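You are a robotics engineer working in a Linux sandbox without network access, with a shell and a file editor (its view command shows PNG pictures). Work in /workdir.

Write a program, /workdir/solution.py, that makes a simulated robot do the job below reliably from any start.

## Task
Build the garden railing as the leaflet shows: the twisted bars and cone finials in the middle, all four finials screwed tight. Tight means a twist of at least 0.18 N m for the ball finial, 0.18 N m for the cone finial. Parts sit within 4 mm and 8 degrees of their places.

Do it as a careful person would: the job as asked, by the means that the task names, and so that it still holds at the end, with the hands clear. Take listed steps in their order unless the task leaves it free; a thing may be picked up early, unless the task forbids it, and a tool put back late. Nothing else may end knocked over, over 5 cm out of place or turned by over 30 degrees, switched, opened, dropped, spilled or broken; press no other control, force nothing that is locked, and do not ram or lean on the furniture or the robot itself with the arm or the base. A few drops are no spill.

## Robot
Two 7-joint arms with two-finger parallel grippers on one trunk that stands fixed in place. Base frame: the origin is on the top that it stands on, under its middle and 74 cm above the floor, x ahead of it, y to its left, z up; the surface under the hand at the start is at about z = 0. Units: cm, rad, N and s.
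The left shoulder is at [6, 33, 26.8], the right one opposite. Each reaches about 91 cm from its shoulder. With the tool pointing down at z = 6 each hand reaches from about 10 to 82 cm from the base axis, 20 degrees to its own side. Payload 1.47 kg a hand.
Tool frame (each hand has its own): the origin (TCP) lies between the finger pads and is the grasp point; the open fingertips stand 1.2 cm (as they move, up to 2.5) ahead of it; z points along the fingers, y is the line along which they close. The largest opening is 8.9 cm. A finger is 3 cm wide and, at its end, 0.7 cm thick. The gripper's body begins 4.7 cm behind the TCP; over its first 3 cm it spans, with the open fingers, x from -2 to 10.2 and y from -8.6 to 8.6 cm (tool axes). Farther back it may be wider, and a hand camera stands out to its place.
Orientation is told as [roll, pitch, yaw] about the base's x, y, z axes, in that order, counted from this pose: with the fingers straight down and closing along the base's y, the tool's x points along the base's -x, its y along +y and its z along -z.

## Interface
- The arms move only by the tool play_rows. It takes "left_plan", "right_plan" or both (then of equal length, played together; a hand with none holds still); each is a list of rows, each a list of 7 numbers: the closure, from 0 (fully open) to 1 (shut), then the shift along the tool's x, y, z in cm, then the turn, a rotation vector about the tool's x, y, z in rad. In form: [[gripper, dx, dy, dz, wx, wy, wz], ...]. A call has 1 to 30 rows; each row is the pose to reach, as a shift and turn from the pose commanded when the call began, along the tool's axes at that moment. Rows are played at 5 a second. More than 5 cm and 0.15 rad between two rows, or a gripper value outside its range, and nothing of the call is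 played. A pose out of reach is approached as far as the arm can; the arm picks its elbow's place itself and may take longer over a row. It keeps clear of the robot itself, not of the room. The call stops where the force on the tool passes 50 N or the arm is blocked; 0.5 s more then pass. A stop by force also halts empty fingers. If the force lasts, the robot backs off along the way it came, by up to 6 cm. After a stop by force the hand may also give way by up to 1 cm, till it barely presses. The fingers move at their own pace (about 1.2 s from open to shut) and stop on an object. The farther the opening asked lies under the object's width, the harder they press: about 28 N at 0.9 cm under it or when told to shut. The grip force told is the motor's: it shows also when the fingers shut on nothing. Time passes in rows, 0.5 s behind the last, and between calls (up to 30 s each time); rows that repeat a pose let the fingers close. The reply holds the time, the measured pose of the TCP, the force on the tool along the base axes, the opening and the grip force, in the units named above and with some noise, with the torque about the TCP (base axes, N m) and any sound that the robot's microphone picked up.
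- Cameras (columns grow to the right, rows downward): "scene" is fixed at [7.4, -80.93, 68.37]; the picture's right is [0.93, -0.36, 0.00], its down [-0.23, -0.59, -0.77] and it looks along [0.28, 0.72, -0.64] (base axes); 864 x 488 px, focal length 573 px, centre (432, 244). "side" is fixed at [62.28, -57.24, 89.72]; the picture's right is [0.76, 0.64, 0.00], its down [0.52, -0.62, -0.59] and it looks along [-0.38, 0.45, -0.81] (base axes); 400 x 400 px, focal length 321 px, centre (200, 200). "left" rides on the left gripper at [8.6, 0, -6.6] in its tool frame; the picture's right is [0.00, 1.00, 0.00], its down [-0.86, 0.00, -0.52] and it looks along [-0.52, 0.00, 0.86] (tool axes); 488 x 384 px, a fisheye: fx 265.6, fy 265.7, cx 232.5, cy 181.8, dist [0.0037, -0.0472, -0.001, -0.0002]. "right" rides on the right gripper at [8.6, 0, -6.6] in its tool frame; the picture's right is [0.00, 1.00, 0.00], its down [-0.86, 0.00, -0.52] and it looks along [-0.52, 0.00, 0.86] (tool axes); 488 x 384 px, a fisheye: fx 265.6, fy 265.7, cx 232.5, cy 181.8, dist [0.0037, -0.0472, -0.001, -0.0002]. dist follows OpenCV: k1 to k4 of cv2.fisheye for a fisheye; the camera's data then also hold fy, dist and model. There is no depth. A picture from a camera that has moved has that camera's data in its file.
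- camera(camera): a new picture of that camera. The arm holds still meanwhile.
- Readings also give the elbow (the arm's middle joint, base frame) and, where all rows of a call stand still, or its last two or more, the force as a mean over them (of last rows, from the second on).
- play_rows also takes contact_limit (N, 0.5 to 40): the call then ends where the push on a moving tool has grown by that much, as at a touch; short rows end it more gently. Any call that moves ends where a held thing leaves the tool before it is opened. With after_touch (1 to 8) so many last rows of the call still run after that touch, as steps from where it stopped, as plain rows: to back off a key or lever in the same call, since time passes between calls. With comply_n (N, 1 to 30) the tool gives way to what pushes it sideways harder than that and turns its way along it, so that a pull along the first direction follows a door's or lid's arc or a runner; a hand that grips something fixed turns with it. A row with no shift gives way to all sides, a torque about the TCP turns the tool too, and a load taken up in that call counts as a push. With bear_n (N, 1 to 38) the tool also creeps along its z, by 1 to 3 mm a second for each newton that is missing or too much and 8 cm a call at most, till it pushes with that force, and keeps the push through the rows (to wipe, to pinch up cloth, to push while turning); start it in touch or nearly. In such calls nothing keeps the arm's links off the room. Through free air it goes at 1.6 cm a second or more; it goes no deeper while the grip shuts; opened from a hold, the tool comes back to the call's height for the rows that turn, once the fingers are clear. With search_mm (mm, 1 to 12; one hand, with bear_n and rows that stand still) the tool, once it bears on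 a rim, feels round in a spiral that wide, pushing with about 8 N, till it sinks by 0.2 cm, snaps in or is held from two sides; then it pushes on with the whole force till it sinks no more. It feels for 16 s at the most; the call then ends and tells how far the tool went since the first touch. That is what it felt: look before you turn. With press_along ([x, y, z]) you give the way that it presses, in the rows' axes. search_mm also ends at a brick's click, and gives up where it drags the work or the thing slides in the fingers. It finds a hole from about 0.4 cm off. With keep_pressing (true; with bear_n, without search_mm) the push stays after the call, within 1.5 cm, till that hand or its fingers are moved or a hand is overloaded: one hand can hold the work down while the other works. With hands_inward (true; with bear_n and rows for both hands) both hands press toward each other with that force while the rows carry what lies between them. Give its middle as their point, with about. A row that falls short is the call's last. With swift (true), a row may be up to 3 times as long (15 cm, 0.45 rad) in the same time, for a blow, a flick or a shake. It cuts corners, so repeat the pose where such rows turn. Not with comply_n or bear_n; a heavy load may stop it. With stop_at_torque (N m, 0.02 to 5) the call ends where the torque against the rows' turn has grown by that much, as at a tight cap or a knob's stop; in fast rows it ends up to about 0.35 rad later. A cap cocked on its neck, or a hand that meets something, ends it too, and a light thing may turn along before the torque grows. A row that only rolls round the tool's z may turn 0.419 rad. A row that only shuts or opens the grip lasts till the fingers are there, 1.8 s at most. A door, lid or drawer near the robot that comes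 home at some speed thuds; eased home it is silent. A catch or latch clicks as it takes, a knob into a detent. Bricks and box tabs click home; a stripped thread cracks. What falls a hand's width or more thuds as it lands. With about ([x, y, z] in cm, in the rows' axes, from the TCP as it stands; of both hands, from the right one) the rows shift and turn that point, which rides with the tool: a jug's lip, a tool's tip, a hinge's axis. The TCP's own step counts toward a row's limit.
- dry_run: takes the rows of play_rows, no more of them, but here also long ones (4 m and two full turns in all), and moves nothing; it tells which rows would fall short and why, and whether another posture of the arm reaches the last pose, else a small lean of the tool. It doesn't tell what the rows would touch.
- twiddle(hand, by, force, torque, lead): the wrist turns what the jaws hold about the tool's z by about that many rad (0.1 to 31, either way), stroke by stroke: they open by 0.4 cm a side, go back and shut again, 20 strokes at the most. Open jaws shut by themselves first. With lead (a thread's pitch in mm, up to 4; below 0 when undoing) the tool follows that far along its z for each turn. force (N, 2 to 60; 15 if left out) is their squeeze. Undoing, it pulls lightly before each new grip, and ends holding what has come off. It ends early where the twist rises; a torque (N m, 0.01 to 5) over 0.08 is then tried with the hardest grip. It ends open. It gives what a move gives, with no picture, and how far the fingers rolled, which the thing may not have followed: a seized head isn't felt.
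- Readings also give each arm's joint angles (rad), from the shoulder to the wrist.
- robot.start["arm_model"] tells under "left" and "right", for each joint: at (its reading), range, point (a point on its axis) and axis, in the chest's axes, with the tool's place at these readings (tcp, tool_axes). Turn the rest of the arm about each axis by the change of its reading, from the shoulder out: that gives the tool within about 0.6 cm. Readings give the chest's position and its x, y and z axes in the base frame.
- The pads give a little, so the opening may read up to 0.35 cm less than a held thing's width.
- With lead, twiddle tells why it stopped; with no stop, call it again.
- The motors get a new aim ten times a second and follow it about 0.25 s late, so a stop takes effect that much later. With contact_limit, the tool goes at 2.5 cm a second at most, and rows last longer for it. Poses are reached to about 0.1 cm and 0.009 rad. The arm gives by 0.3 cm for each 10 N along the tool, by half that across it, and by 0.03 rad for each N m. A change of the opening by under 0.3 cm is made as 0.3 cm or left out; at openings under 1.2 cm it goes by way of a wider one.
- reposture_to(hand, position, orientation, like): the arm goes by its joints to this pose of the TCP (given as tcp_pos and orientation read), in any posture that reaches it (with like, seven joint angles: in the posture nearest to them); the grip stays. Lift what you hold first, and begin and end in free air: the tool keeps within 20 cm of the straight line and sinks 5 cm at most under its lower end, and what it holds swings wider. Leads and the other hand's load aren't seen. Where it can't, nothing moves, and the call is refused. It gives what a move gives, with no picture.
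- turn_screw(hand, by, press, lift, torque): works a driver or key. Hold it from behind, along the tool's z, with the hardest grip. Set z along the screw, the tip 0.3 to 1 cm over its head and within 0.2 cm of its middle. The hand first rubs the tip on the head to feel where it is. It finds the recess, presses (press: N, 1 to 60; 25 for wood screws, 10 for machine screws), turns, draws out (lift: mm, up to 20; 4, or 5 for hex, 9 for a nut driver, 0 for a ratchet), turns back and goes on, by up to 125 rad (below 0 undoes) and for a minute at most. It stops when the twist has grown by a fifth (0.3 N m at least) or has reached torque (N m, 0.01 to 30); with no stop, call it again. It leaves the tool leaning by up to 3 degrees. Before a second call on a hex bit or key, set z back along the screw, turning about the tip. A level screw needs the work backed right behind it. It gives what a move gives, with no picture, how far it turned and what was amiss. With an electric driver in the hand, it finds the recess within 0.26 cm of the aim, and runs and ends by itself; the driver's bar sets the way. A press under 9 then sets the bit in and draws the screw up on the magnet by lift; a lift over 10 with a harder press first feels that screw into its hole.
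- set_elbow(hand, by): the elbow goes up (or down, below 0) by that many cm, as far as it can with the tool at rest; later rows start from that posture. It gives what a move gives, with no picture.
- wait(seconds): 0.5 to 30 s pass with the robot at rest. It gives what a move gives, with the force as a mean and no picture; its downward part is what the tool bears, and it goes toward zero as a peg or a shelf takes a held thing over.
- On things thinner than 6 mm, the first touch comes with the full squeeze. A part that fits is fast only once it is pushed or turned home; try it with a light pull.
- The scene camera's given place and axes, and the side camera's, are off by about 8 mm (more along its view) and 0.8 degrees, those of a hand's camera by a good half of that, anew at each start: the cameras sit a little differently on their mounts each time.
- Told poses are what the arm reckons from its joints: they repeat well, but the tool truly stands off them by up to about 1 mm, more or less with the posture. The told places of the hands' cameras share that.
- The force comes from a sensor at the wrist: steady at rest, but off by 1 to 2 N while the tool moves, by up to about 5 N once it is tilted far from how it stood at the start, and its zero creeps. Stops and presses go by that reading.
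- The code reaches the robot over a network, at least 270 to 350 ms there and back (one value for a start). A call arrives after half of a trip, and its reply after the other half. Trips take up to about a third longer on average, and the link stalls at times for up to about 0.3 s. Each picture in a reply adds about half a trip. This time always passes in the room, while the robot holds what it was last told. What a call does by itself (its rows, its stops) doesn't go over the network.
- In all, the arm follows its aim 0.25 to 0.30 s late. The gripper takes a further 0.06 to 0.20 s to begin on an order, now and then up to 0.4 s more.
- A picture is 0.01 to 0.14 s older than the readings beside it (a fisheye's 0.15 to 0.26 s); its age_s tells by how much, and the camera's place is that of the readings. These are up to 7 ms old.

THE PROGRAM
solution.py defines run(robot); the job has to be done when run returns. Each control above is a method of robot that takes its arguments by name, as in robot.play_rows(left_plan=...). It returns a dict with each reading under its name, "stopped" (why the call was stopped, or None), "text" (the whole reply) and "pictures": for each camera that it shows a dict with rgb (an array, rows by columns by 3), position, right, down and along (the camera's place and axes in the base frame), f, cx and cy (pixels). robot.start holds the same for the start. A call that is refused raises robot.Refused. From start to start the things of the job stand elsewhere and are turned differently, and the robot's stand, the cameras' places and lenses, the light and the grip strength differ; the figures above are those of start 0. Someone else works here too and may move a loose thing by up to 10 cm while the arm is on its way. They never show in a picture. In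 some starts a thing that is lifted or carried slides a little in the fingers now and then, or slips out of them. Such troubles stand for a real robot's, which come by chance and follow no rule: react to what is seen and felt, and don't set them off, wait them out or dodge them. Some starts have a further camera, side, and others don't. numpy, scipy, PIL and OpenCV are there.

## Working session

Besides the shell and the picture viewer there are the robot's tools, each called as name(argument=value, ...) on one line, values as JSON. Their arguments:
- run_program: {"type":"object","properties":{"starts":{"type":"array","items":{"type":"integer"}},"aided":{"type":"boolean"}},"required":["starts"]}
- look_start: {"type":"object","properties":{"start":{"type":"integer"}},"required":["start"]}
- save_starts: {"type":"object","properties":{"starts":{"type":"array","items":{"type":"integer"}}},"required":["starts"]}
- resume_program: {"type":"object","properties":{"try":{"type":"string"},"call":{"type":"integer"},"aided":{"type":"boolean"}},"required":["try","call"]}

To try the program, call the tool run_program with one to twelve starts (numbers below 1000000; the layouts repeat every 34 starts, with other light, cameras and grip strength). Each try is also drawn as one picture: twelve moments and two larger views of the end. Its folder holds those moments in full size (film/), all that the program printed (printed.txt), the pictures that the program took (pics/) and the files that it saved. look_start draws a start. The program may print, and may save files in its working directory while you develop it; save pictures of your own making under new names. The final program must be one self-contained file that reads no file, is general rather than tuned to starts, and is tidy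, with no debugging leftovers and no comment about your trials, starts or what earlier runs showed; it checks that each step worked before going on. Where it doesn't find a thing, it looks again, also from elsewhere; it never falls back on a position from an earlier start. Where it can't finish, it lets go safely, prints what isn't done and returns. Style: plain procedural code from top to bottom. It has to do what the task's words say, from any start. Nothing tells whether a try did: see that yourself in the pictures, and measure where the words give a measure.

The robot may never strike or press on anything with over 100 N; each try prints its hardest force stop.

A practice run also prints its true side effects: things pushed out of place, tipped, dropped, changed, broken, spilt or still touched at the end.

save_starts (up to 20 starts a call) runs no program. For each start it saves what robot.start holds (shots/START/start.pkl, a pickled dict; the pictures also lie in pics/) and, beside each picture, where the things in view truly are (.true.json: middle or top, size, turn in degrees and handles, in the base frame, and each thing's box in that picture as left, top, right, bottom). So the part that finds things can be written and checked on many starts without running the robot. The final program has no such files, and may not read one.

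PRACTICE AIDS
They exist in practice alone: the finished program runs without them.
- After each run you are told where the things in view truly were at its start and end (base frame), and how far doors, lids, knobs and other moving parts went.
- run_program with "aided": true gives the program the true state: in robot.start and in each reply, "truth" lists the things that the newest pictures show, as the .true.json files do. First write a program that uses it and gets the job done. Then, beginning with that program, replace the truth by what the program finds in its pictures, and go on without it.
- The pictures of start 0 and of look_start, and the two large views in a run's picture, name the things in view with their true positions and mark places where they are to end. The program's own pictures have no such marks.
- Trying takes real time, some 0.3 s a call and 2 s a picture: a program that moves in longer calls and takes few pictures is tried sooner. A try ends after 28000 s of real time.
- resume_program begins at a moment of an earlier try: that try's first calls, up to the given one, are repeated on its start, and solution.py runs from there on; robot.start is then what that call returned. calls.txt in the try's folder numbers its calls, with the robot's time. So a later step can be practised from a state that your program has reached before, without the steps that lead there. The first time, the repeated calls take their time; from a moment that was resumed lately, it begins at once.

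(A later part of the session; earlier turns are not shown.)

```bash
cd /workdir && cat dev/p3_vision.py dev/hooks.py dev/exp_common.py dev/e5.py
```

```text
# ---------------------------------------------------------------- pictures and outline fits

def make_view(picture, hand=None):
    left, _, right = np.linalg.svd(np.array([picture["right"], picture["down"], picture["along"]], float).T)
    view = {key: picture[key] for key in ("f", "fy", "cx", "cy", "dist", "rgb") if key in picture}
    view.update(hand=hand, told=pose(picture["position"], left @ right))
    view["eye"] = view["told"]
    view["image"] = cv2.GaussianBlur(np.float32(picture["rgb"]), (0, 0), 0.6)
    view["free"] = np.ones(view["image"].shape[:2], np.uint8)
    if hand:
        view.update(tool=tool_now(hand), gap=gap_now(hand))
        remount(view)
    return view


def remount(view):
    """Applies the hand's camera correction and masks the gripper and the dark corners of the lens."""
    view["eye"] = nudged(view["told"], S["mount"][view["hand"]])
    rows, columns = np.indices(view["free"].shape)
    lit = np.hypot(columns - view["cx"], rows - view["cy"]) < 0.96 * view["f"]
    gripper = [(shape([*finger_solids(view["gap"]), PALM]), view["tool"])]
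    view["free"] = np.uint8(lit & ~covered(view, gripper, 5 if S["mount"][view["hand"]].any() else 31))


def look(hand):
    return make_view(S["robot"].camera(camera=hand)["pictures"][hand], hand)


def project(view, points):
    local = (points - view["eye"][:3, 3]) @ view["eye"][:3, :3]
    if "dist" in view:
        radius = np.maximum(np.hypot(local[..., 0], local[..., 1]), 1e-9)
        angle = np.arctan2(radius, local[..., 2])
        square, k = np.minimum(angle, 1.2) ** 2, view["dist"]
        scale = angle * (1 + square * (k[0] + square * (k[1] + square * (k[2] + square * k[3])))) / radius
    else:
        scale = 1 / np.maximum(local[..., 2], 1e-3)
    return np.stack([view["f"] * local[..., 0] * scale + view["cx"],
                     view.get("fy", view["f"]) * local[..., 1] * scale + view["cy"]], -1)


def rays(view, pixels):
    plane = (np.asarray(pixels, float) - (view["cx"], view["cy"])) / (view["f"], view.get("fy", view["f"]))
    radius = np.maximum(np.linalg.norm(plane, axis=-1), 1e-9)
    angle = np.arctan(radius)
    if "dist" in view:
        k = view["dist"]
        for _ in range(8):
            square = np.minimum(angle, 1.2) ** 2
            angle = radius / (1 + square * (k[0] + square * (k[1] + square * (k[2] + square * k[3]))))
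    local = np.concatenate([plane * (np.sin(angle) / radius)[..., None], np.cos(angle)[..., None]], -1)
    return local @ view["eye"][:3, :3].T


def at_height(view, pixels, height):
    direction, eye = rays(view, pixels), view["eye"][:3, 3]
    return eye + direction * ((height - eye[2]) / np.minimum(direction[..., 2], -1e-3))[..., None]


def sample(image, pixels):
    pixels = np.float32(np.clip(pixels, -1e4, 1e4))
    return cv2.remap(image, pixels[..., 0], pixels[..., 1], cv2.INTER_LINEAR, borderMode=cv2.BORDER_CONSTANT)


def hull(view, points, index):
    """The corners of a convex solid that make its outline, in order."""
    out = points[index] - view["eye"][:3, 3]
    ahead = out.mean(0) / norm(out.mean(0))
    if (out @ ahead).min() < 0.2 or ahead @ view["eye"][:3, 2] < 0.05:
        return None
    right = np.cross(view["eye"][:3, 1], ahead)
    flat = np.stack([out @ right, out @ np.cross(ahead, right)], 1) / (out @ ahead)[:, None]
    return index[cv2.convexHull(np.float32(flat * 1000), returnPoints=False).ravel()]


def silhouette(view, points, model, zoom=1, hulls=None):
    mask = np.zeros(np.array(view["free"].shape) * zoom, np.uint8)
    shares = np.linspace(0, 1, 7)[None, :-1, None]
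    for corners in hulls or [hull(view, points, index) for index in model["solids"]]:
        if corners is not None:
            line = points[corners][:, None] * (1 - shares) + points[np.roll(corners, -1)][:, None] * shares
            polygon = np.clip((project(view, line.reshape(-1, 3)) + 0.5) * zoom - 0.5, -1e4, 1e4)
            cv2.fillPoly(mask, [np.int32(np.round(polygon * 16))], 1, cv2.LINE_8, 4)
    return mask


def covered(view, parts, margin=5):
    """The picture's pixels on or next to the given (shape, pose) pairs."""
    mask = np.zeros_like(view["free"])
    for model, frame in parts:
        mask |= silhouette(view, apply(frame, model["points"]), model)
    return cv2.dilate(mask, np.ones((margin, margin), np.uint8)) > 0


def without(view, parts):
    return dict(view, free=np.uint8((view["free"] > 0) & ~covered(view, parts)))


def stations(view, points, loop, step):
    """Evenly spaced places round a loop of corners: (corner, next corner, share, pixel, outward normal)."""
    after = np.roll(loop, -1)
    lengths = np.clip(np.linalg.norm(project(view, points[loop]) - project(view, points[after]), axis=1), 1e-6, 600)
    ends = np.r_[0, np.cumsum(lengths)]
    marks = np.arange(step / 2, ends[-1], step)
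    k = np.searchsorted(ends, marks) - 1
    first, second, share = loop[k], after[k], ((marks - ends[k]) / lengths[k])[:, None]
    places = points[first] + (points[second] - points[first]) * share
    pixels = project(view, places)
    tangent = project(view, places + (points[second] - points[first]) * 1e-3) - pixels
    return first, second, share, pixels, tangent[:, ::-1] * (1, -1) / np.maximum(np.hypot(*tangent.T), 1e-12)[:, None]


def within(polygon, pixels, margin):
    return np.array([cv2.pointPolygonTest(polygon, tuple(map(float, pixel)), True) > margin for pixel in pixels], bool)


def outline(view, points, model, step=2.5):
    """Stations on the visible outline and hole rims, each with the colour that rises outward across its edge."""
    hulls = [hull(view, points, index) for index in model["solids"]]
    pieces = [stations(view, points, corners, step) for corners in hulls if corners is not None]
    if not sum(len(piece[0]) for piece in pieces):
        return None
    marks = [np.concatenate(column) for column in zip(*pieces)]
    outside = marks[3][:, None] + marks[4][:, None] * np.array([[1.2], [3.0]])
    seen = sample(silhouette(view, points, model, 2, hulls), outside * 2 + 0.5).max(1) == 0
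    pieces = [(*marks, model["colours"][marks[0]] * seen[:, None])]
    for rim, lower in model["holes"]:
        mouth = np.float32(project(view, points[rim]))
        if cv2.contourArea(mouth, True) > -8:
            continue
        marks, sign = stations(view, points, rim[::-1], step * 0.6), 1
        if lower is not None:
            sign = np.where(within(np.float32(project(view, points[lower])), marks[3], 0), -1, 1)[:, None]
            below = stations(view, points, lower[::-1], step * 0.6)
            pieces.append((*below, -model["colours"][below[0]] * within(mouth, below[3], 1)[:, None]))
        pieces.append((*marks, model["colours"][marks[0]] * sign))
    marks = [np.concatenate(column) for column in zip(*pieces)]
    seen = marks[5].any(1) & (sample(view["free"], marks[3][:, None] + marks[4][:, None] * np.array([[-2.0], [3.0]])).min(1) > 0)
    return [column[seen] for column in marks] if seen.any() else None


def edge_offsets(view, pixels, normal, colours, reach):
    """How far along each normal the picture's edge lies, and how clear it is (0 to 1)."""
    offsets = np.arange(-reach - 1, reach + 1.01, 0.5)
    profile = sample(view["image"], pixels[:, None] + normal[:, None] * offsets[:, None])
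    rise, offsets = profile[:, 2:] - profile[:, :-2], offsets[1:-1]
    slope = np.einsum("nkc,nc->nk", rise, colours[:, :3]) + np.linalg.norm(rise, axis=2) * colours[:, 3:]
    peaks = (slope[:, 1:-1] >= slope[:, 2:]) & (slope[:, 1:-1] >= slope[:, :-2])
    score = slope[:, 1:-1] * np.exp(-0.5 * (offsets[1:-1] / reach) ** 2) * peaks
    k, rows = score.argmax(1) + 1, np.arange(len(score))
    before, peak, after = slope[rows, k - 1], slope[rows, k], slope[rows, k + 1]
    fine = np.clip(0.5 * (before - after) / np.minimum(before - 2 * peak + after, -1e-6), -1, 1)
    return offsets[k] + 0.5 * fine, np.clip(peak / 10, 0, 1) * (score.max(1) > 2.5)


def fit(arrange, model, spread, reaches=(8, 5, 3, 2, 2)):
    """Finds the numbers x for which arrange(x), a list of (view, pose of the model), matches the pictures' edges.

    spread says how far each number may be from zero. Returns x and the share of the outline that lies on edges.
    """
    spread = np.array(spread, float)
    x, quality = np.zeros(len(spread)), 0.0
    for reach in reaches:
        found = []
        for k, (view, frame) in enumerate(arrange(x)):
            marks = outline(view, apply(frame, model["points"]), model)
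            if marks:
                first, second, share, pixels, normal, colours = marks
                offset, weight = edge_offsets(view, pixels, normal, colours, reach)
                own = model["points"][first] * (1 - share) + model["points"][second] * share
                found.append((k, own, normal, (pixels * normal).sum(1) + offset, weight))
        if sum(len(entry[1]) for entry in found) < 8:
            return x, 0.0

        def misses(numbers):
            scene = arrange(numbers)
            return np.concatenate([(project(scene[k][0], apply(scene[k][1], own)) * normal).sum(1) - edge
                                   for k, own, normal, edge, _ in found])

        clear, miss = np.concatenate([entry[4] for entry in found]), misses(x)
        jacobian = np.stack([(misses(x + unit * 1e-4) - miss) / 1e-4 for unit in np.eye(len(x))], 1)
        step = np.zeros(len(x))
        for width in (reach, reach / 2, reach / 3, reach / 4, reach / 4):
            weight = clear / (1 + ((miss + jacobian @ step) / width) ** 2) ** 2
            step = -np.linalg.solve(jacobian.T @ (jacobian * weight[:, None]) + np.diag(spread ** -2),
                                    jacobian.T @ (weight * miss) + x / spread ** 2)
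        x += step
        quality = float(np.mean((abs(miss + jacobian @ step) < 0.9) & (clear > 0)))
    return x, quality


def fit_pose(views, model, guess, spread, reaches=(8, 5, 3, 2, 2), about=None):
    """Fits a thing that stands still; spread is along and round the axes of the pose about (its own, if left out)."""
    about = guess if about is None else about
    own = inverse(about) @ guess
    x, quality = fit(lambda x: [(view, nudged(about, x) @ own) for view in views], model, np.maximum(spread, 1e-5), reaches)
    return nudged(about, x) @ own, quality


def facing(point, distance, yaw, pitch=0.0, roll=0.0, right=0.0, down=-0.1):
    """The tool pose from which the camera sees the point at this distance and at this place in its picture."""
    tool = tool_pose((0, 0, 0), yaw, pitch, roll)
    eye = tool @ LENS
    direction = eye[:3, :3] @ (np.tan(right), np.tan(down), 1)
    return shifted(tool, point - direction / norm(direction) * distance - eye[:3, 3])


# DEV-BEGIN
import pickle, time
DEV = {"log": [], "pics": [], "t0": time.time(), "label": ""}
np.set_printoptions(precision=3, suppress=True, linewidth=200)
def debug(*a): print(f"[{S['reply']['clock']:.0f} #{len(DEV['log'])}]", *a)
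class Spy:
    def __init__(s, r): s.r = r; s.Refused = r.Refused; s.start = r.start
    def __getattr__(s, n):
        def f(**k):
            try: rep = getattr(s.r, n)(**k)
            except s.Refused as e:
                DEV["log"].append({"call": n, "args": k, "refused": str(e)}); raise
            DEV["log"].append({a: b for a, b in rep.items() if a != "pictures"} | {"call": n, "args": k})
            if "truth" in rep: DEV["truth"] = rep["truth"]
            return rep
        return f
_look = look
def look(hand):
    v = _look(hand)
    DEV["pics"].append({k: x for k, x in v.items() if k not in ("image", "free")} | {"label": DEV["label"], "call": len(DEV["log"]), "truth": DEV.get("truth")})
    return v
def label(t): DEV["label"] = t
def dev_save():
    pickle.dump({"log": DEV["log"], "pics": DEV["pics"], "start": S["robot"].start, "S": {k: v for k, v in S.items() if k not in ("robot", "views")}}, open("data.pkl", "wb"))
    print("real time", round(time.time() - DEV["t0"]), "cpu", round(time.process_time()))
# DEV-END

KIND={'foot rail':'foot','plain bar':'plain','twisted bar':'twisted','copper knuckle':'knuckle','straight rail':'straight','scrolled rail':'scrolled','ball finial':'ball','cone finial':'cone','bar block':'block','rail rest':'rest'}
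HALF={'foot':2.3,'plain':9.5,'twisted':9.5,'knuckle':1.5,'straight':.4,'scrolled':1.6,'ball':1.95,'cone':2.75,'block':2,'rest':.6}
def true_pose(t):
    k=KIND[t['name']]; y=np.radians(t['yaw']); R=turn((0,0,y))@turn((np.radians(t['tilt']),0,0))
    return pose(np.array(t['centre'])-R[:,2]*HALF[k],R)
def begin(robot):
    S.clear(); S.update(robot=Spy(robot),arm={},things=[],room=[],mount={h:np.zeros(6) for h in HANDS})
    keep(robot.start)
    if 'arm_model' in robot.start: load_arms(robot.start)
    else:
        st=pickle.load(open('/workdir/shots/0/start.pkl','rb')); load_arms(st)
    S['aim']={h:tool_now(h) for h in HANDS}; S['closure']={h:0. if gap_now(h)>8.5 else (1. if reading(h,'finger_force')>5 else 1-gap_now(h)/OPEN) for h in HANDS}
def truth_things(tr):
    S['things']=[{'kind':KIND[t['name']],'name':t['name'],'pose':true_pose(t)} for t in tr if t['name'] in KIND]
    S['room']=[(pose((66,3,13)),(10,21,13.5),0),(pose((85,0,50)),(10,200,100),0),(pose((0,80,50)),(200,10,100),0)]
def named(n): return [t for t in S['things'] if t['name']==n or t['kind']==n]
def say(tag,h):
    r=S['reply']; debug(tag,r[h+'_tcp_pos'],r[h+'_orientation'],'F',r[h+'_contact_force'],'T',r[h+'_wrist_torque'],'gap',r[h+'_finger_gap'],r[h+'_finger_force'],(r['stopped'] or '')[:60],[l for l in r['text'].split('\n') if not l.startswith(('clock','left','right','chest','stopped in'))])
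def goto(h,T,load=None,skip=()):
    o=go(choose(h,[{'path':[T],'cost':0}],gap_now(h),load,skip),load,skip)
    if o is None: raise Stuck(f'no way {T[:3,3]}')
def calibrate(h,foot):
    c=foot['pose'][:3,3]+UP*2; az=heading(c-shoulder(h)); sg=1 if h=='left' else -1; V=[]
    for rel,pitch,roll,right in ((.9,.5,0,.35),(.9,-.1,0,-.3),(2.3,.3,.35,0),(3.7,.55,0,-.3),(3.7,0,0,.3),(5.2,.3,-.35,0)):
        opts=[{'path':[facing(c,d,az+sg*(rel+a),pitch,roll,right)],'cost':abs(a)+(d-30)*.1} for a in(0,.3,-.3) for d in(30,34,38)]
        if go(choose(h,opts,OPEN),least=1): V.append(look(h)); pause(); DEV['pics'][-1]['after']=tool_now(h)
    def arr(x): return [(dict(v,eye=nudged(v['told'],x[3:9])),nudged(foot['pose'],(x[0],x[1],0,0,0,x[2]))) for v in V]
    x,q=fit(arr,SHAPES['foot'],[1,1,.1]+[.5]*3+[.01]*3,(12,8,6,4,3,2,2))
    S['mount'][h]=x[3:9]; foot['pose']=arr(x)[0][1]; debug('cal',h,len(V),x,q,foot['pose'][:3,3],np.degrees(heading(foot['pose'][:3,0])))
def restore(run_dir):
    d=pickle.load(open(f'/workdir/runs/{run_dir}/data.pkl','rb'))
    for k in ('mount','things','room'): S[k]=d['S'][k]
    return d
def tr(name): return [(t['centre'],t['yaw'],t['tilt']) for t in DEV['truth'] if name in t['name']]
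def screw(hold, seat):
    hand=hold['hand']; kind=hold['kind']; label('screw')
    me=lambda:sorted([t for t in DEV['truth'] if kind in t['name']],key=lambda t:norm(np.array(t['centre'])-seat[:3,3]))[0]
    look(hand); debug('T',me()['foot_top_z'],me()['yaw'],me()['tilt'])
    for k in range(7):
        floor=21.75+tip_ahead(2.7)
        r=keep(S['robot'].twiddle(hand=hand,by=9.4,force=15,torque=.26,lead=1.0)); S['aim'][hand]=tool_now(hand); S['closure'][hand]=1-gap_now(hand)/OPEN
        say('tw',hand); look(hand); debug('T',me()['centre'],me()['foot_top_z'],me()['yaw'],me()['tilt'])
        if 'twist' in r['text']: break
        if kind=='ball' and S['aim'][hand][2,3]<floor+.15: slide(hand,raised(S['aim'][hand],floor+.15-S['aim'][hand][2,3]))
def run(robot):
    begin(robot); S.update(busy=None)
    T=robot.start['truth']; truth_things(T)
    for t in T:
        if t['name']=='railing leaflet': S['room'][0]=(flat_pose(*t['centre'][:2],13,np.radians(t['yaw'])),(21,10,13.5),0)
    S['foot']=named('foot')[0]
    try: main()
    except Stuck as e: debug('STUCK',e)
    finally: dev_save()
def settle(thing,hand):
    # truth gives no tilt direction: try all
    if not lying(thing) or thing['kind'] not in FINIALS: return
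    employ(hand); c=apply(thing['pose'],(0,0,HALF[thing['kind']]))
    go(choose(hand,[{'path':[facing(c,d,y)],'cost':d*.1} for y in np.arange(8)*np.pi/4 for d in (22,28,34)],gap_now(hand)),least=1); v=look(hand); best=[]
    for a in np.arange(12)*np.pi/6:
        R=turn((0,0,a))@turn((0,lean(thing['pose']),0)); t=dict(thing); thing['pose']=pose(c-R[:,2]*HALF[thing['kind']],R); best.append(refit(thing,[v]))
    thing['pose']=max(best,key=lambda b:b[1])[0]; debug('settle',[round(b[1],2) for b in best])
def main():
    for h in ('right','left'):
        employ(h); calibrate(h,S['foot'])
    for kind,x in STEPS:
        for attempt in range(4):
            thing=min(loose(kind),key=lambda t:norm(t['pose'][:3,3]-apply(foot(),(x,0,0))))
            settle(thing,'left')
            plans=plan_carry(thing,lambda held:seatings(kind,held,x))
            if not plans:
                spots=free_spots(kind,x,thing['pose'][:3,3])
                plans=plan_carry(thing,lambda held:standings(kind,held,spots))
                if not plans: raise Stuck('no plan stand')
                hold=take(thing,plans[0])
                if hold: stand_up(thing,hold,spots)
                continue
            debug('PLAN',kind,x,[(p['hand'],round(p['score'],1)) for p in plans[:3]])
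            hold=take(thing,plans[0])
            if hold:
                if put(thing,hold,x): break
                raise Stuck('dropped')
        else: raise Stuck('attempts')
    park(S['busy'])
```

```bash
cd /workdir && cat dev/p5_steps.py
```

```text
# ---------------------------------------------------------------- the railing as it grows

STEPS = [("twisted", -4.0), ("twisted", 4.0), ("plain", -12.0), ("plain", 12.0), ("straight", 0.0),
         *[("knuckle", x) for x in SOCKET_X], ("scrolled", 0.0),
         ("cone", -4.0), ("cone", 4.0), ("ball", -12.0), ("ball", 12.0)]
PIN_TOP = SOCKET_FLOOR + BAR_LENGTH
SEAT_Z = {"twisted": 1.2, "plain": 1.2, "straight": 14.6, "knuckle": 15.4, "scrolled": 18.4, "cone": 19.2, "ball": 19.2}
GRIPS = {  # height of the gripped point on the upright part, its width there, and how far the fingertips go past it
    "twisted": (16.1, 0.8, 2.47), "plain": (16.1, 0.8, 2.47), "straight": (0.4, 2.4, 0.6), "scrolled": (0.4, 2.4, 0.6),
    "knuckle": (1.5, 2.7, 0.9), "ball": (2.55, 2.7, 0.9), "cone": (2.2, 2.58, 0.9)}
SYMMETRY = {"twisted": 4, "plain": 4, "straight": 2, "scrolled": 2, "knuckle": 12, "ball": 12, "cone": 12}


def foot():
    return S["foot"]["pose"]


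def built():
    return [thing for thing in S["things"] if "seat" in thing]


def loose(kind):
    return [thing for thing in S["things"] if thing["kind"] == kind and "seat" not in thing]


def move_foot(frame):
    S["foot"]["pose"] = frame
    for thing in built():
        thing["pose"] = frame @ thing["seat"]


def drawn(things):
    return [(SHAPES[thing["kind"]], thing["pose"]) for thing in things if thing["kind"] not in ("block", "rest") and thing["pose"] is not None]


def besides(*things):
    return [thing for thing in S["things"] if not any(thing is left_out for left_out in things)]


def railing_shape():
    return joined([(SHAPES["foot"], np.eye(4))] + [(SHAPES[thing["kind"]], thing["seat"]) for thing in built()])


def entry_z(kind):
    return SOCKET_TOP if kind in BARS else PIN_TOP


def spins(kind):
    return [2 * np.pi * k / SYMMETRY[kind] for k in range(SYMMETRY[kind])]


def lying(thing):
    return lean(thing["pose"]) > 0.9


# ---------------------------------------------------------------- taking a part

def grip_on(point, axes, width, bite):
    """The tool pose that has the point between the pads, with the fingertips clear of the table."""
    tool = pose(point, axes) @ pose((0.6 * axes[2, 0], 0, bite - tip_ahead(width)))
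    tips = apply(tool, level(rectangle(1.5, width / 2 + 0.7), tip_ahead(width)))
    return raised(tool, max(0.13 - tips[:, 2].min(), 0))


def holds(thing):
    """Ways to hold a thing: its pose in the tool frame (held), the gripped point and width, and the tool poses."""
    kind, frame = thing["kind"], thing["pose"]
    height, width, bite = GRIPS[kind]
    ways = []
    if not lying(thing):
        for tilt in (0, 0.2, -0.2) if kind in RAILS else (0, 0.3, -0.3, 0.6, -0.6):
            deep = bite - 1.2 * abs(tilt) * (kind in BARS)
            turned = [frame @ flat_pose(0, 0, 0, spin) for spin in spins(kind)]
            tools = [grip_on(apply(own, (0, 0, height)), own[:3, :3] @ turn((0, tilt, 0)) @ DOWNWARD, width, deep) for own in turned]
            ways.append({"helds": [inverse(tool) @ own for tool, own in zip(tools, turned)], "tools": tools, "cost": 4 * abs(tilt)})
    else:
        tilts = [(0, 1), (0, -1), (0.4, -1), (0.56, -1), (0.5, 1), (0.95, 1), (1.05, 1), (1.15, 1)]
        if kind in BARS:
            height, width, tilts = 9.5, 1.35, [(0.55, 1), (0.8, 1), (1.0, 1)]
        ends = [frame] + [frame @ pose((0, 0, KNUCKLE_HIGH), DOWNWARD)] * (kind == "knuckle")
        for (tilt, camera_side), end in [(tilt, end) for tilt in tilts for end in ends]:
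            axes = tool_pose((0, 0, 0), heading(end[:3, 2]), tilt)[:3, :3] * (camera_side, camera_side, 1)
            tool = grip_on(apply(end, (0, 0, height)), axes, width, 0.9)
            own = inverse(tool) @ end
            spin = heading(own[1, :2]) - np.pi / 2
            own = own @ flat_pose(0, 0, 0, spin - wrap(spin, np.pi / 2) * (kind in BARS))
            ways.append({"helds": [own], "tools": [tool], "cost": 0.0})
    return [dict(way, height=height, width=width, open=width + 2.6) for way in ways]


def approach(tool):
    """Tool poses from which a thing is looked at and then taken."""
    return [raised(tool @ pose((0, 0, -5)), 3), tool @ pose((0, 0, -3)), tool]


def seatings(kind, held, x):
    """Tool paths that show the seat from both sides, and then bring the held part into it."""
    if kind in FINIALS and held[2, 2] > -0.99:
        return []
    options = []
    for spin in spins(kind):
        seated = foot() @ flat_pose(x, 0, SEAT_Z[kind], spin) @ inverse(held)
        above = raised(seated, entry_z(kind) + 1.3 - SEAT_Z[kind])
        along = abs(np.cos(spin))
        options.append({"path": [*sightings(above), above, seated], "spin": spin, "cost": 0.5 * along * (kind not in RAILS)})
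    return options


def sightings(tool):
    across = tool[:3, 1]
    back = np.cross(across, UP) * np.sign(np.cross(across, UP) @ (tool[:3, 0] + 0.5 * tool[:3, 2]))
    return [shifted(tool, -2.5 * back + side * 3.0 * across) for side in (1, -1)]


def plan_carry(thing, deliveries):
    """Hands and holds with which the thing can be both taken and delivered; best first."""
    plans = []
    for hold in sorted(holds(thing), key=lambda hold: hold["cost"]):
        if any(plan["room"] > 0.55 and plan["cost"] < hold["cost"] for plan in plans):
            break
        paths = deliveries(hold["helds"][0])
        for hand in HANDS if paths else ():
            takes = choose(hand, [{"path": approach(tool), "held": held, "cost": 0.0} for tool, held in zip(hold["tools"], hold["helds"])],
                           hold["open"], skip=[thing], alone=True)
            gives = takes and takes[0]["room"] > 0 and choose(hand, paths, hold["width"] + 1, skip=[thing], alone=True)
            if gives and gives[0]["room"] > 0:
                plans.append(dict(hold, hand=hand, takes=takes, room=min(takes[0]["room"], gives[0]["room"]),
                                  score=takes[0]["score"] + gives[0]["score"] - hold["cost"] - 0.5 * (hand != S["busy"])))
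    return sorted(plans, key=lambda plan: -plan["score"])


def refit(thing, views, reaches=(10, 6, 4, 3, 2, 2)):
    """Fits a resting thing anew. Returns its pose and the quality."""
    kind, frame = thing["kind"], thing["pose"]
    views = [without(view, drawn(besides(thing))) for view in views]
    about = pose(apply(frame, (0, 0, 4 if kind in BARS else GRIPS[kind][0])))
    spin = 0 if kind in PROFILES and not lying(thing) else 0.2
    tilt = 0.03 if kind in BARS else 0
    model = SHAPES[kind]
    if kind in BARS and not lying(thing):
        model = dict(model, points=np.maximum(model["points"], (-1, -1, BLOCK_TOP - BLOCK_FLOOR)))
    return fit_pose(views, model, frame, (0.7, 0.7, 0, tilt, tilt, spin), reaches, about)


def take(thing, plan):
    """Grips the thing and lifts it. Returns the hold, or None if the thing was not where it was thought to be."""
    hand = plan["hand"]
    employ(hand)
    set_gap(hand, plan["open"])
    option = go(plan["takes"])
    if option is None:
        return None
    own, views = inverse(thing["pose"]) @ option["path"][-1], []
    for k in range(len(option["path"]) - 1):
        if slide(hand, approach(thing["pose"] @ own)[k]):
            return None
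        label("take " + thing["kind"])
        views = [look(hand)]
        frame, quality = refit(thing, views)
        debug("refit", thing["kind"], frame[:3, 3] - thing["pose"][:3, 3], round(quality, 2))
        if quality < 0.3:
            return None
        thing["pose"] = frame
    grip = thing["pose"] @ own
    if slide(hand, grip, step=0.5, contact_limit=5):
        say("touch", hand)
        slide(hand, raised(S["aim"][hand], 6))
        return None
    if abs(set_gap(hand, 0) - plan["width"]) > 0.45:
        say("bad grip", hand)
        set_gap(hand, plan["open"])
        slide(hand, raised(grip, 6))
        return None
    say("grip", hand)
    way = thing["pose"][:3, 2] if thing["kind"] in BARS and not lying(thing) else UP
    thing["pose"] = None
    slide(hand, shifted(grip, way * 5), step=1.0)
    return dict(plan, kind=thing["kind"], held=option["held"])


# ---------------------------------------------------------------- putting a part in its place

def holding(hold):
    return gap_now(hold["hand"]) > hold["width"] - 0.5


def measure_held(hold, views):
    """Fits the part's pose in the fingers anew. Returns the quality."""
    kind, held = hold["kind"], hold["held"]
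    views = [without(view, drawn(S["things"])) for view in views]
    about, back = held @ pose((0, 0, hold["height"])), pose((0, 0, -hold["height"]))
    spin = 0.2 if kind in BARS else 0.01 if kind in RAILS else 1e-5

    def attempt(depth, pitch):
        x, quality = fit(lambda x: [(view, view["tool"] @ nudged(about, x) @ back) for view in views], SHAPES[kind],
                         (0.3, 0.1, depth, 0.01, pitch, spin), (8, 5, 3, 2, 2))
        debug("held", kind, x, round(quality, 2))
        return x, quality

    x, quality = attempt(0.3, 0.05)
    if abs(x[2]) < 0.2:
        x, quality = attempt(0.01, 0.05 if kind not in PROFILES or abs(x[4]) > 0.05 else 0.005)
    hold["held"] = nudged(about, x) @ back
    return quality


def measure_seat(hold, views, x):
    """Fits the railing anew, and returns the frame of the foot as it is best taken for this seat."""
    kind = hold["kind"]
    views = [without(view, [(SHAPES[kind], view["tool"] @ hold["held"])]) for view in views]
    if kind in BARS:
        clear = [without(view, drawn(besides(S["foot"]))) for view in views]
        frame, quality = fit_pose(clear, SHAPES["foot"], foot(), (0.5, 0.5, 0, 0, 0, 0.03))
        debug("seat", (inverse(foot()) @ frame)[:3, 3], round(quality, 2))
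        move_foot(frame)
        return frame
    clear = [without(view, drawn(besides(S["foot"], *built()))) for view in views]
    frame, quality = fit_pose(clear, railing_shape(), foot(), (0.5, 0.5, 0, 0, 0, 0.03))
    debug("seat", (inverse(foot()) @ frame)[:3, 3], round(quality, 2))
    move_foot(frame)
    if kind in RAILS:
        x = 4 * np.sign((inverse(frame) @ views[0]["eye"])[0, 3])
    pin = frame @ pose((x, 0, SOCKET_FLOOR))
    found, quality = fit_pose(views, SHAPES["pin"], pin, (0.15, 0.15, 0.03, 0, 0, 0), (4, 3, 2, 2))
    debug("pin", (inverse(pin) @ found)[:3, 3], round(quality, 2))
    return shifted(frame, found[:3, 3] - pin[:3, 3]) if quality > 0.5 else frame


def held_height(hold):
    return (tool_now(hold["hand"]) @ hold["held"])[2, 3]


def thread_on(hold, seat):
    """Lowers the held part over the rim of its seat. Returns whether it went in."""
    hand, entry = hold["hand"], entry_z(hold["kind"])
    at_rim = raised(seat, entry - seat[2, 3]) @ inverse(hold["held"])
    slide(hand, raised(at_rim, 1.3))
    slide(hand, raised(at_rim, 0.4))
    pause()
    debug("over", (inverse(seat) @ tool_now(hand) @ hold["held"])[:2, 3])
    look(hand)
    stopped = slide(hand, raised(at_rim, -0.9), step=0.08, contact_limit=2.5)
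    say(f"in {held_height(hold) - entry:.2f}", hand)
    if stopped and held_height(hold) > entry - 0.45 and hold["kind"] not in FINIALS:
        look(hand)
        play(hand, [S["aim"][hand]] * 3, bear_n=5, search_mm=3, press_along=[float(v) for v in -S["aim"][hand][2, :3]])
        say(f"search {held_height(hold) - entry:.2f}", hand)
        debug("at", (inverse(seat) @ tool_now(hand) @ hold["held"])[:2, 3])
        slide(hand, raised(S["aim"][hand], entry - 0.9 - held_height(hold)), step=0.08, contact_limit=4) if held_height(hold) > entry - 0.8 else None
    return held_height(hold) < entry - 0.45 or hold["kind"] in FINIALS


def put(thing, hold, x):
    """Carries the held part to its seat and lowers it. Returns whether it sits there."""
    hand, kind = hold["hand"], hold["kind"]
    load = load_spheres(kind, hold["held"])
    option = go(choose(hand, seatings(kind, hold["held"], x), hold["width"] + 1), load)
    if option is None:
        raise Stuck(f"no way to the seat of the {kind}")
    for _ in range(3):
        views = []
        label("put " + kind)
        for spot in option["path"][:2]:
            slide(hand, spot)
            pause()
            views.append(look(hand))
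        if not holding(hold):
            return False
        measure_held(hold, views)
        seat = measure_seat(hold, views, x) @ flat_pose(x, 0, SEAT_Z[kind], option["spin"])
        if thread_on(hold, seat):
            break
        slide(hand, raised(S["aim"][hand], 1.5))
    else:
        raise Stuck(f"the {kind} does not go in")
    if kind in FINIALS:
        screw(hold, seat)
    else:
        slide(hand, raised(S["aim"][hand], SEAT_Z[kind] - 0.4 - held_height(hold)), step=0.25, contact_limit=5)
        say(f"down {held_height(hold) - SEAT_Z[kind]:.2f}", hand)
    set_gap(hand, hold["width"] + 1.6)
    thing["seat"] = flat_pose(x, 0, SEAT_Z[kind], 0)
    move_foot(foot())
    slide(hand, raised(S["aim"][hand], PIN_TOP + 9 - S["aim"][hand][2, 3]))
    look(hand)
    return True


def free_spots(kind, x, near):
    """Spots on the table, with their costs, from which an upright part could be brought to its seat."""
    height, width, bite = GRIPS[kind]
    held = pose((0, 0, tip_ahead(width) - bite + height), DOWNWARD)
    able = [hand for hand in HANDS if any(option["room"] > 0 for option in choose(hand, seatings(kind, held, x), width + 1, alone=True))]
    spots = np.array([(a, b, 1.5) for a in range(14, 72, 4) for b in range(-56, 57, 4)], float)
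    room = box_distance(fixtures(), spots)
    reach = np.min([abs(np.linalg.norm((spots - shoulder(hand))[:, :2], axis=1) - 43) for hand in able or HANDS], 0)
    cost = np.linalg.norm(spots - near, axis=1) / 25 - np.minimum(room, 12) / 3 + reach / 20 + 100 * ((room < 4.5) | (reach > 17))
    found = []
    while len(found) < 6 and cost.min() < 50:
        k = cost.argmin()
        found.append((spots[k], cost[k]))
        cost[np.linalg.norm(spots - spots[k], axis=1) < 9] = 100
    return [(spot, price - found[0][1]) for spot, price in found]


def standings(kind, held, spots):
    """Tool paths that stand a held part upright on one of the spots; a steep tool leaves it leaning a little."""
    tool = inverse(held)
    extra = max(lean(tool @ pose(axes=DOWNWARD)) - (1.12 if tool[2, 0] > 0 else 0.56), 0)
    if extra > 0.14:
        return []
    hinge = np.cross(tool[:3, 2], -UP)
    tool = pose(UP * 1.15 * np.sin(extra), turn(hinge / max(norm(hinge), 1e-9) * extra)) @ tool
    frames = [(flat_pose(*spot[:2], 0, spin), cost) for spot, cost in spots for spin in spins(kind)]
    return [{"path": [raised(frame @ tool, 4), frame @ tool, frame @ tool @ pose((0, 0, -4))], "cost": cost + 5 * extra, "frame": frame}
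            for frame, cost in frames]


def stand_up(thing, hold, spots):
    hand, kind = hold["hand"], hold["kind"]
    load = load_spheres(kind, hold["held"])
    option = go(choose(hand, standings(kind, hold["held"], spots), hold["open"]), load)
    if option is None:
        raise Stuck(f"no spot to stand the {kind} on")
    label("stand " + kind)
    look(hand)
    slide(hand, raised(option["path"][1], 0.7))
    slide(hand, raised(option["path"][1], -0.4), step=0.08, contact_limit=2.5)
    say(f"stand {held_height(hold):.2f}", hand)
    look(hand)
    set_gap(hand, hold["open"])
    slide(hand, S["aim"][hand] @ pose((0, 0, -4)), step=1.0)
    thing["pose"] = option["frame"]
    slide(hand, raised(S["aim"][hand], 4))
    look(hand)
```

```bash
cd /workdir; cat tmp/env.py tmp/crop.py tmp/show.py tmp/log.sh tmp/plan_test.py; nproc; free -g
```

```text
import sys,pickle
sys.path.insert(0,'/workdir/tmp')
src=''.join(open(f'/workdir/dev/{n}').read() for n in open('/workdir/dev/parts.txt').read().split())
exec(src)
from mont import mont
def load(run):
    d=pickle.load(open(f'/workdir/runs/{run}/data.pkl' if not run.endswith('pkl') else run,'rb')); S.clear(); S.update(d['S']); return d
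def view_of(p):
    v=dict(p); v['image']=cv2.GaussianBlur(np.float32(p['rgb']),(0,0),.6); v['free']=np.ones(v['image'].shape[:2],np.uint8)
    if v['hand']: remount(v)
    return v
def overlay(v,items,box=None,sc=3,g=.7):
    x0,y0,x1,y1=box or (0,0,v['rgb'].shape[1],v['rgb'].shape[0])
    im=np.uint8(255*(v['rgb'][y0:y1,x0:x1,::-1]/255.)**g); im=cv2.resize(im,None,fx=sc,fy=sc,interpolation=cv2.INTER_CUBIC)
    for it in items:
        if isinstance(it,np.ndarray): px=project(v,it)
        else:
            m=outline(v,apply(it[1],it[0]['points']),it[0])
            if not m: continue
            px=m[3]
        for p in px:
            q=((p-(x0,y0)+.5)*sc-.5)
            if abs(q).max()<1e4: cv2.circle(im,(int(q[0]*16),int(q[1]*16)),16,(0,255,0),-1,cv2.LINE_AA,4)
    return im
def save(ims,cols): cv2.imwrite('/workdir/tmp/a.png',mont(ims,cols,1))
import sys,pickle,cv2,numpy as np
sys.path.insert(0,'/workdir/tmp')
from mont import mont
# crop.py run idxs x0,y0,x1,y1 cols scale [gamma]
d=pickle.load(open(f'/workdir/runs/{sys.argv[1]}/data.pkl','rb'))
x0,y0,x1,y1=map(int,sys.argv[3].split(',')); sc=float(sys.argv[5]); g=float(sys.argv[6]) if len(sys.argv)>6 else 1
ims=[]
for i in map(int,sys.argv[2].split(',')):
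    p=d['pics'][i]; im=p['rgb'][y0:y1,x0:x1,::-1]
    im=np.uint8(255*(im/255.)**g); im=cv2.resize(im,None,fx=sc,fy=sc,interpolation=cv2.INTER_CUBIC)
    cv2.putText(im,f"{i} {p['label']}",(5,15),0,.5,(0,0,255),1); ims.append(im)
cv2.imwrite('/workdir/tmp/a.png',mont(ims,int(sys.argv[4]),1))
import sys,pickle,cv2,re
sys.path.insert(0,'/workdir/tmp')
from mont import mont
d=pickle.load(open(sys.argv[1],'rb'))
ims=[]
for i,p in enumerate(d['pics']):
    if re.search(sys.argv[2],f"{i}:{p['hand']}:{p['label']}"):
        im=p['rgb'][:,:,::-1].copy(); cv2.putText(im,f"{i} {p['hand']} {p['label']}",(150,375),0,.5,(0,0,255),1); ims.append(im)
cv2.imwrite('/workdir/tmp/a.png',mont(ims,int(sys.argv[3]),float(sys.argv[4])))
#!/bin/bash
# log.sh run from to
sed -n "$2,$3p" /workdir/runs/$1/printed.txt | sed -E 's/stopped in row ([0-9]+) \([a-z ]+\): the force on the tool changed/STOP\1/; s/ \[\]$//; s/np.float64//g; s/ T \[[^]]*\]//; s/  +/ /g' | cut -c1-${4:-170}
exec(open('/workdir/solution.py').read())
TR=pickle.load(open('/workdir/data/truth.pkl','rb'))
import sys
def why(thing,deliv):
    o=[]
    for hand in HANDS:
        for hold in holds(thing):
            D=deliv(hold['helds'][0])
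            if not D: continue
            t=choose(hand,[{'path':approach(tool),'cost':0} for tool in hold['tools']],hold['width']+2.6,skip=[thing],alone=True)
            g=choose(hand,D,hold['width']+1,skip=[thing],alone=True)
            f=lambda r:f"{max(x['room'] for x in r):.1f}" if r else '-'
            o.append(f"{hand[0]}:{f(t)}/{f(g)}")
    print('   why',s,thing['kind'],lying(thing),thing['pose'][:3,3].round(),'to',apply(foot(),(x,0,0)).round(),' '.join(o))
for s in map(int,sys.argv[1:]):
    class R: start=pickle.load(open(f'/workdir/shots/{s}/start.pkl','rb')); Refused=Exception
    begin(R); S.update(busy=None); truth_things(TR[s]); S['foot']=named('foot')[0]
    S['room']=[]
    out=[]; t0=time.time()
    for kind,x in STEPS:
        thing=min(loose(kind),key=lambda t:norm(t['pose'][:3,3]-apply(foot(),(x,0,0))))
        plans=plan_carry(thing,lambda held:seatings(kind,held,x))
        if not plans and kind in PROFILES:
            spots=free_spots(kind,x,thing['pose'][:3,3]); plans=plan_carry(thing,lambda held:standings(kind,held,spots))
            out.append('^' if plans else 'NONE')
            if not plans and not lying(thing): why(thing,lambda held:standings(kind,held,spots))
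            thing['pose']=pose(spots[0][0]*(1,1,0))
            plans=plan_carry(thing,lambda held:seatings(kind,held,x))
        out.append(kind[:2]+':'+(','.join(f"{p['hand'][0]}{p['room']:.1f}{'t'*int(p['cost'])}" for p in plans[:1]) or 'NONE'))
        if not plans: why(thing,lambda held:seatings(kind,held,x))
        thing['seat']=flat_pose(x,0,SEAT_Z[kind],0); move_foot(foot())
    if 'NONE' in str(out) or len(sys.argv)<7: print(s,' '.join(out),round(time.time()-t0))
2
               total        used        free      shared  buff/cache   available
Mem:               3           0           3           0           0           3
Swap:              0           0           0
```

View /workdir/start0/pics/000_scene.png

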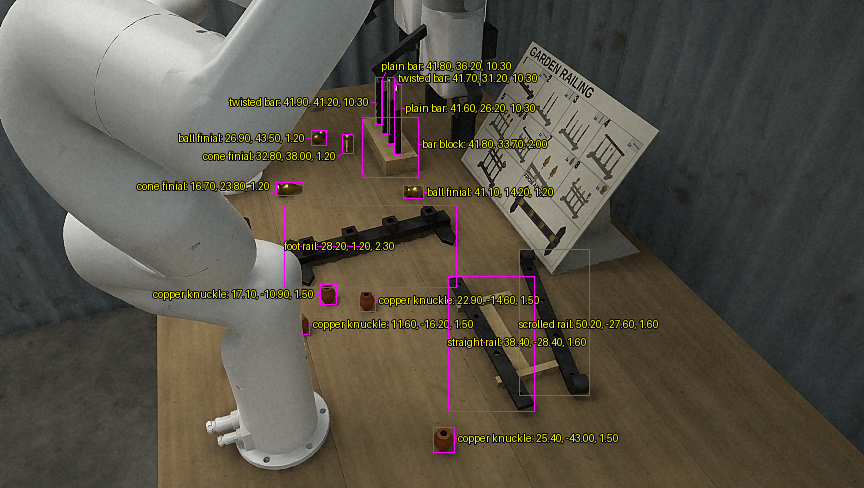

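```bash
cd /workdir && tmp/log.sh 010_start0 0 200 230 | head -90
```

```text
sed: -e expression #1, char 6: invalid usage of line address 0
```

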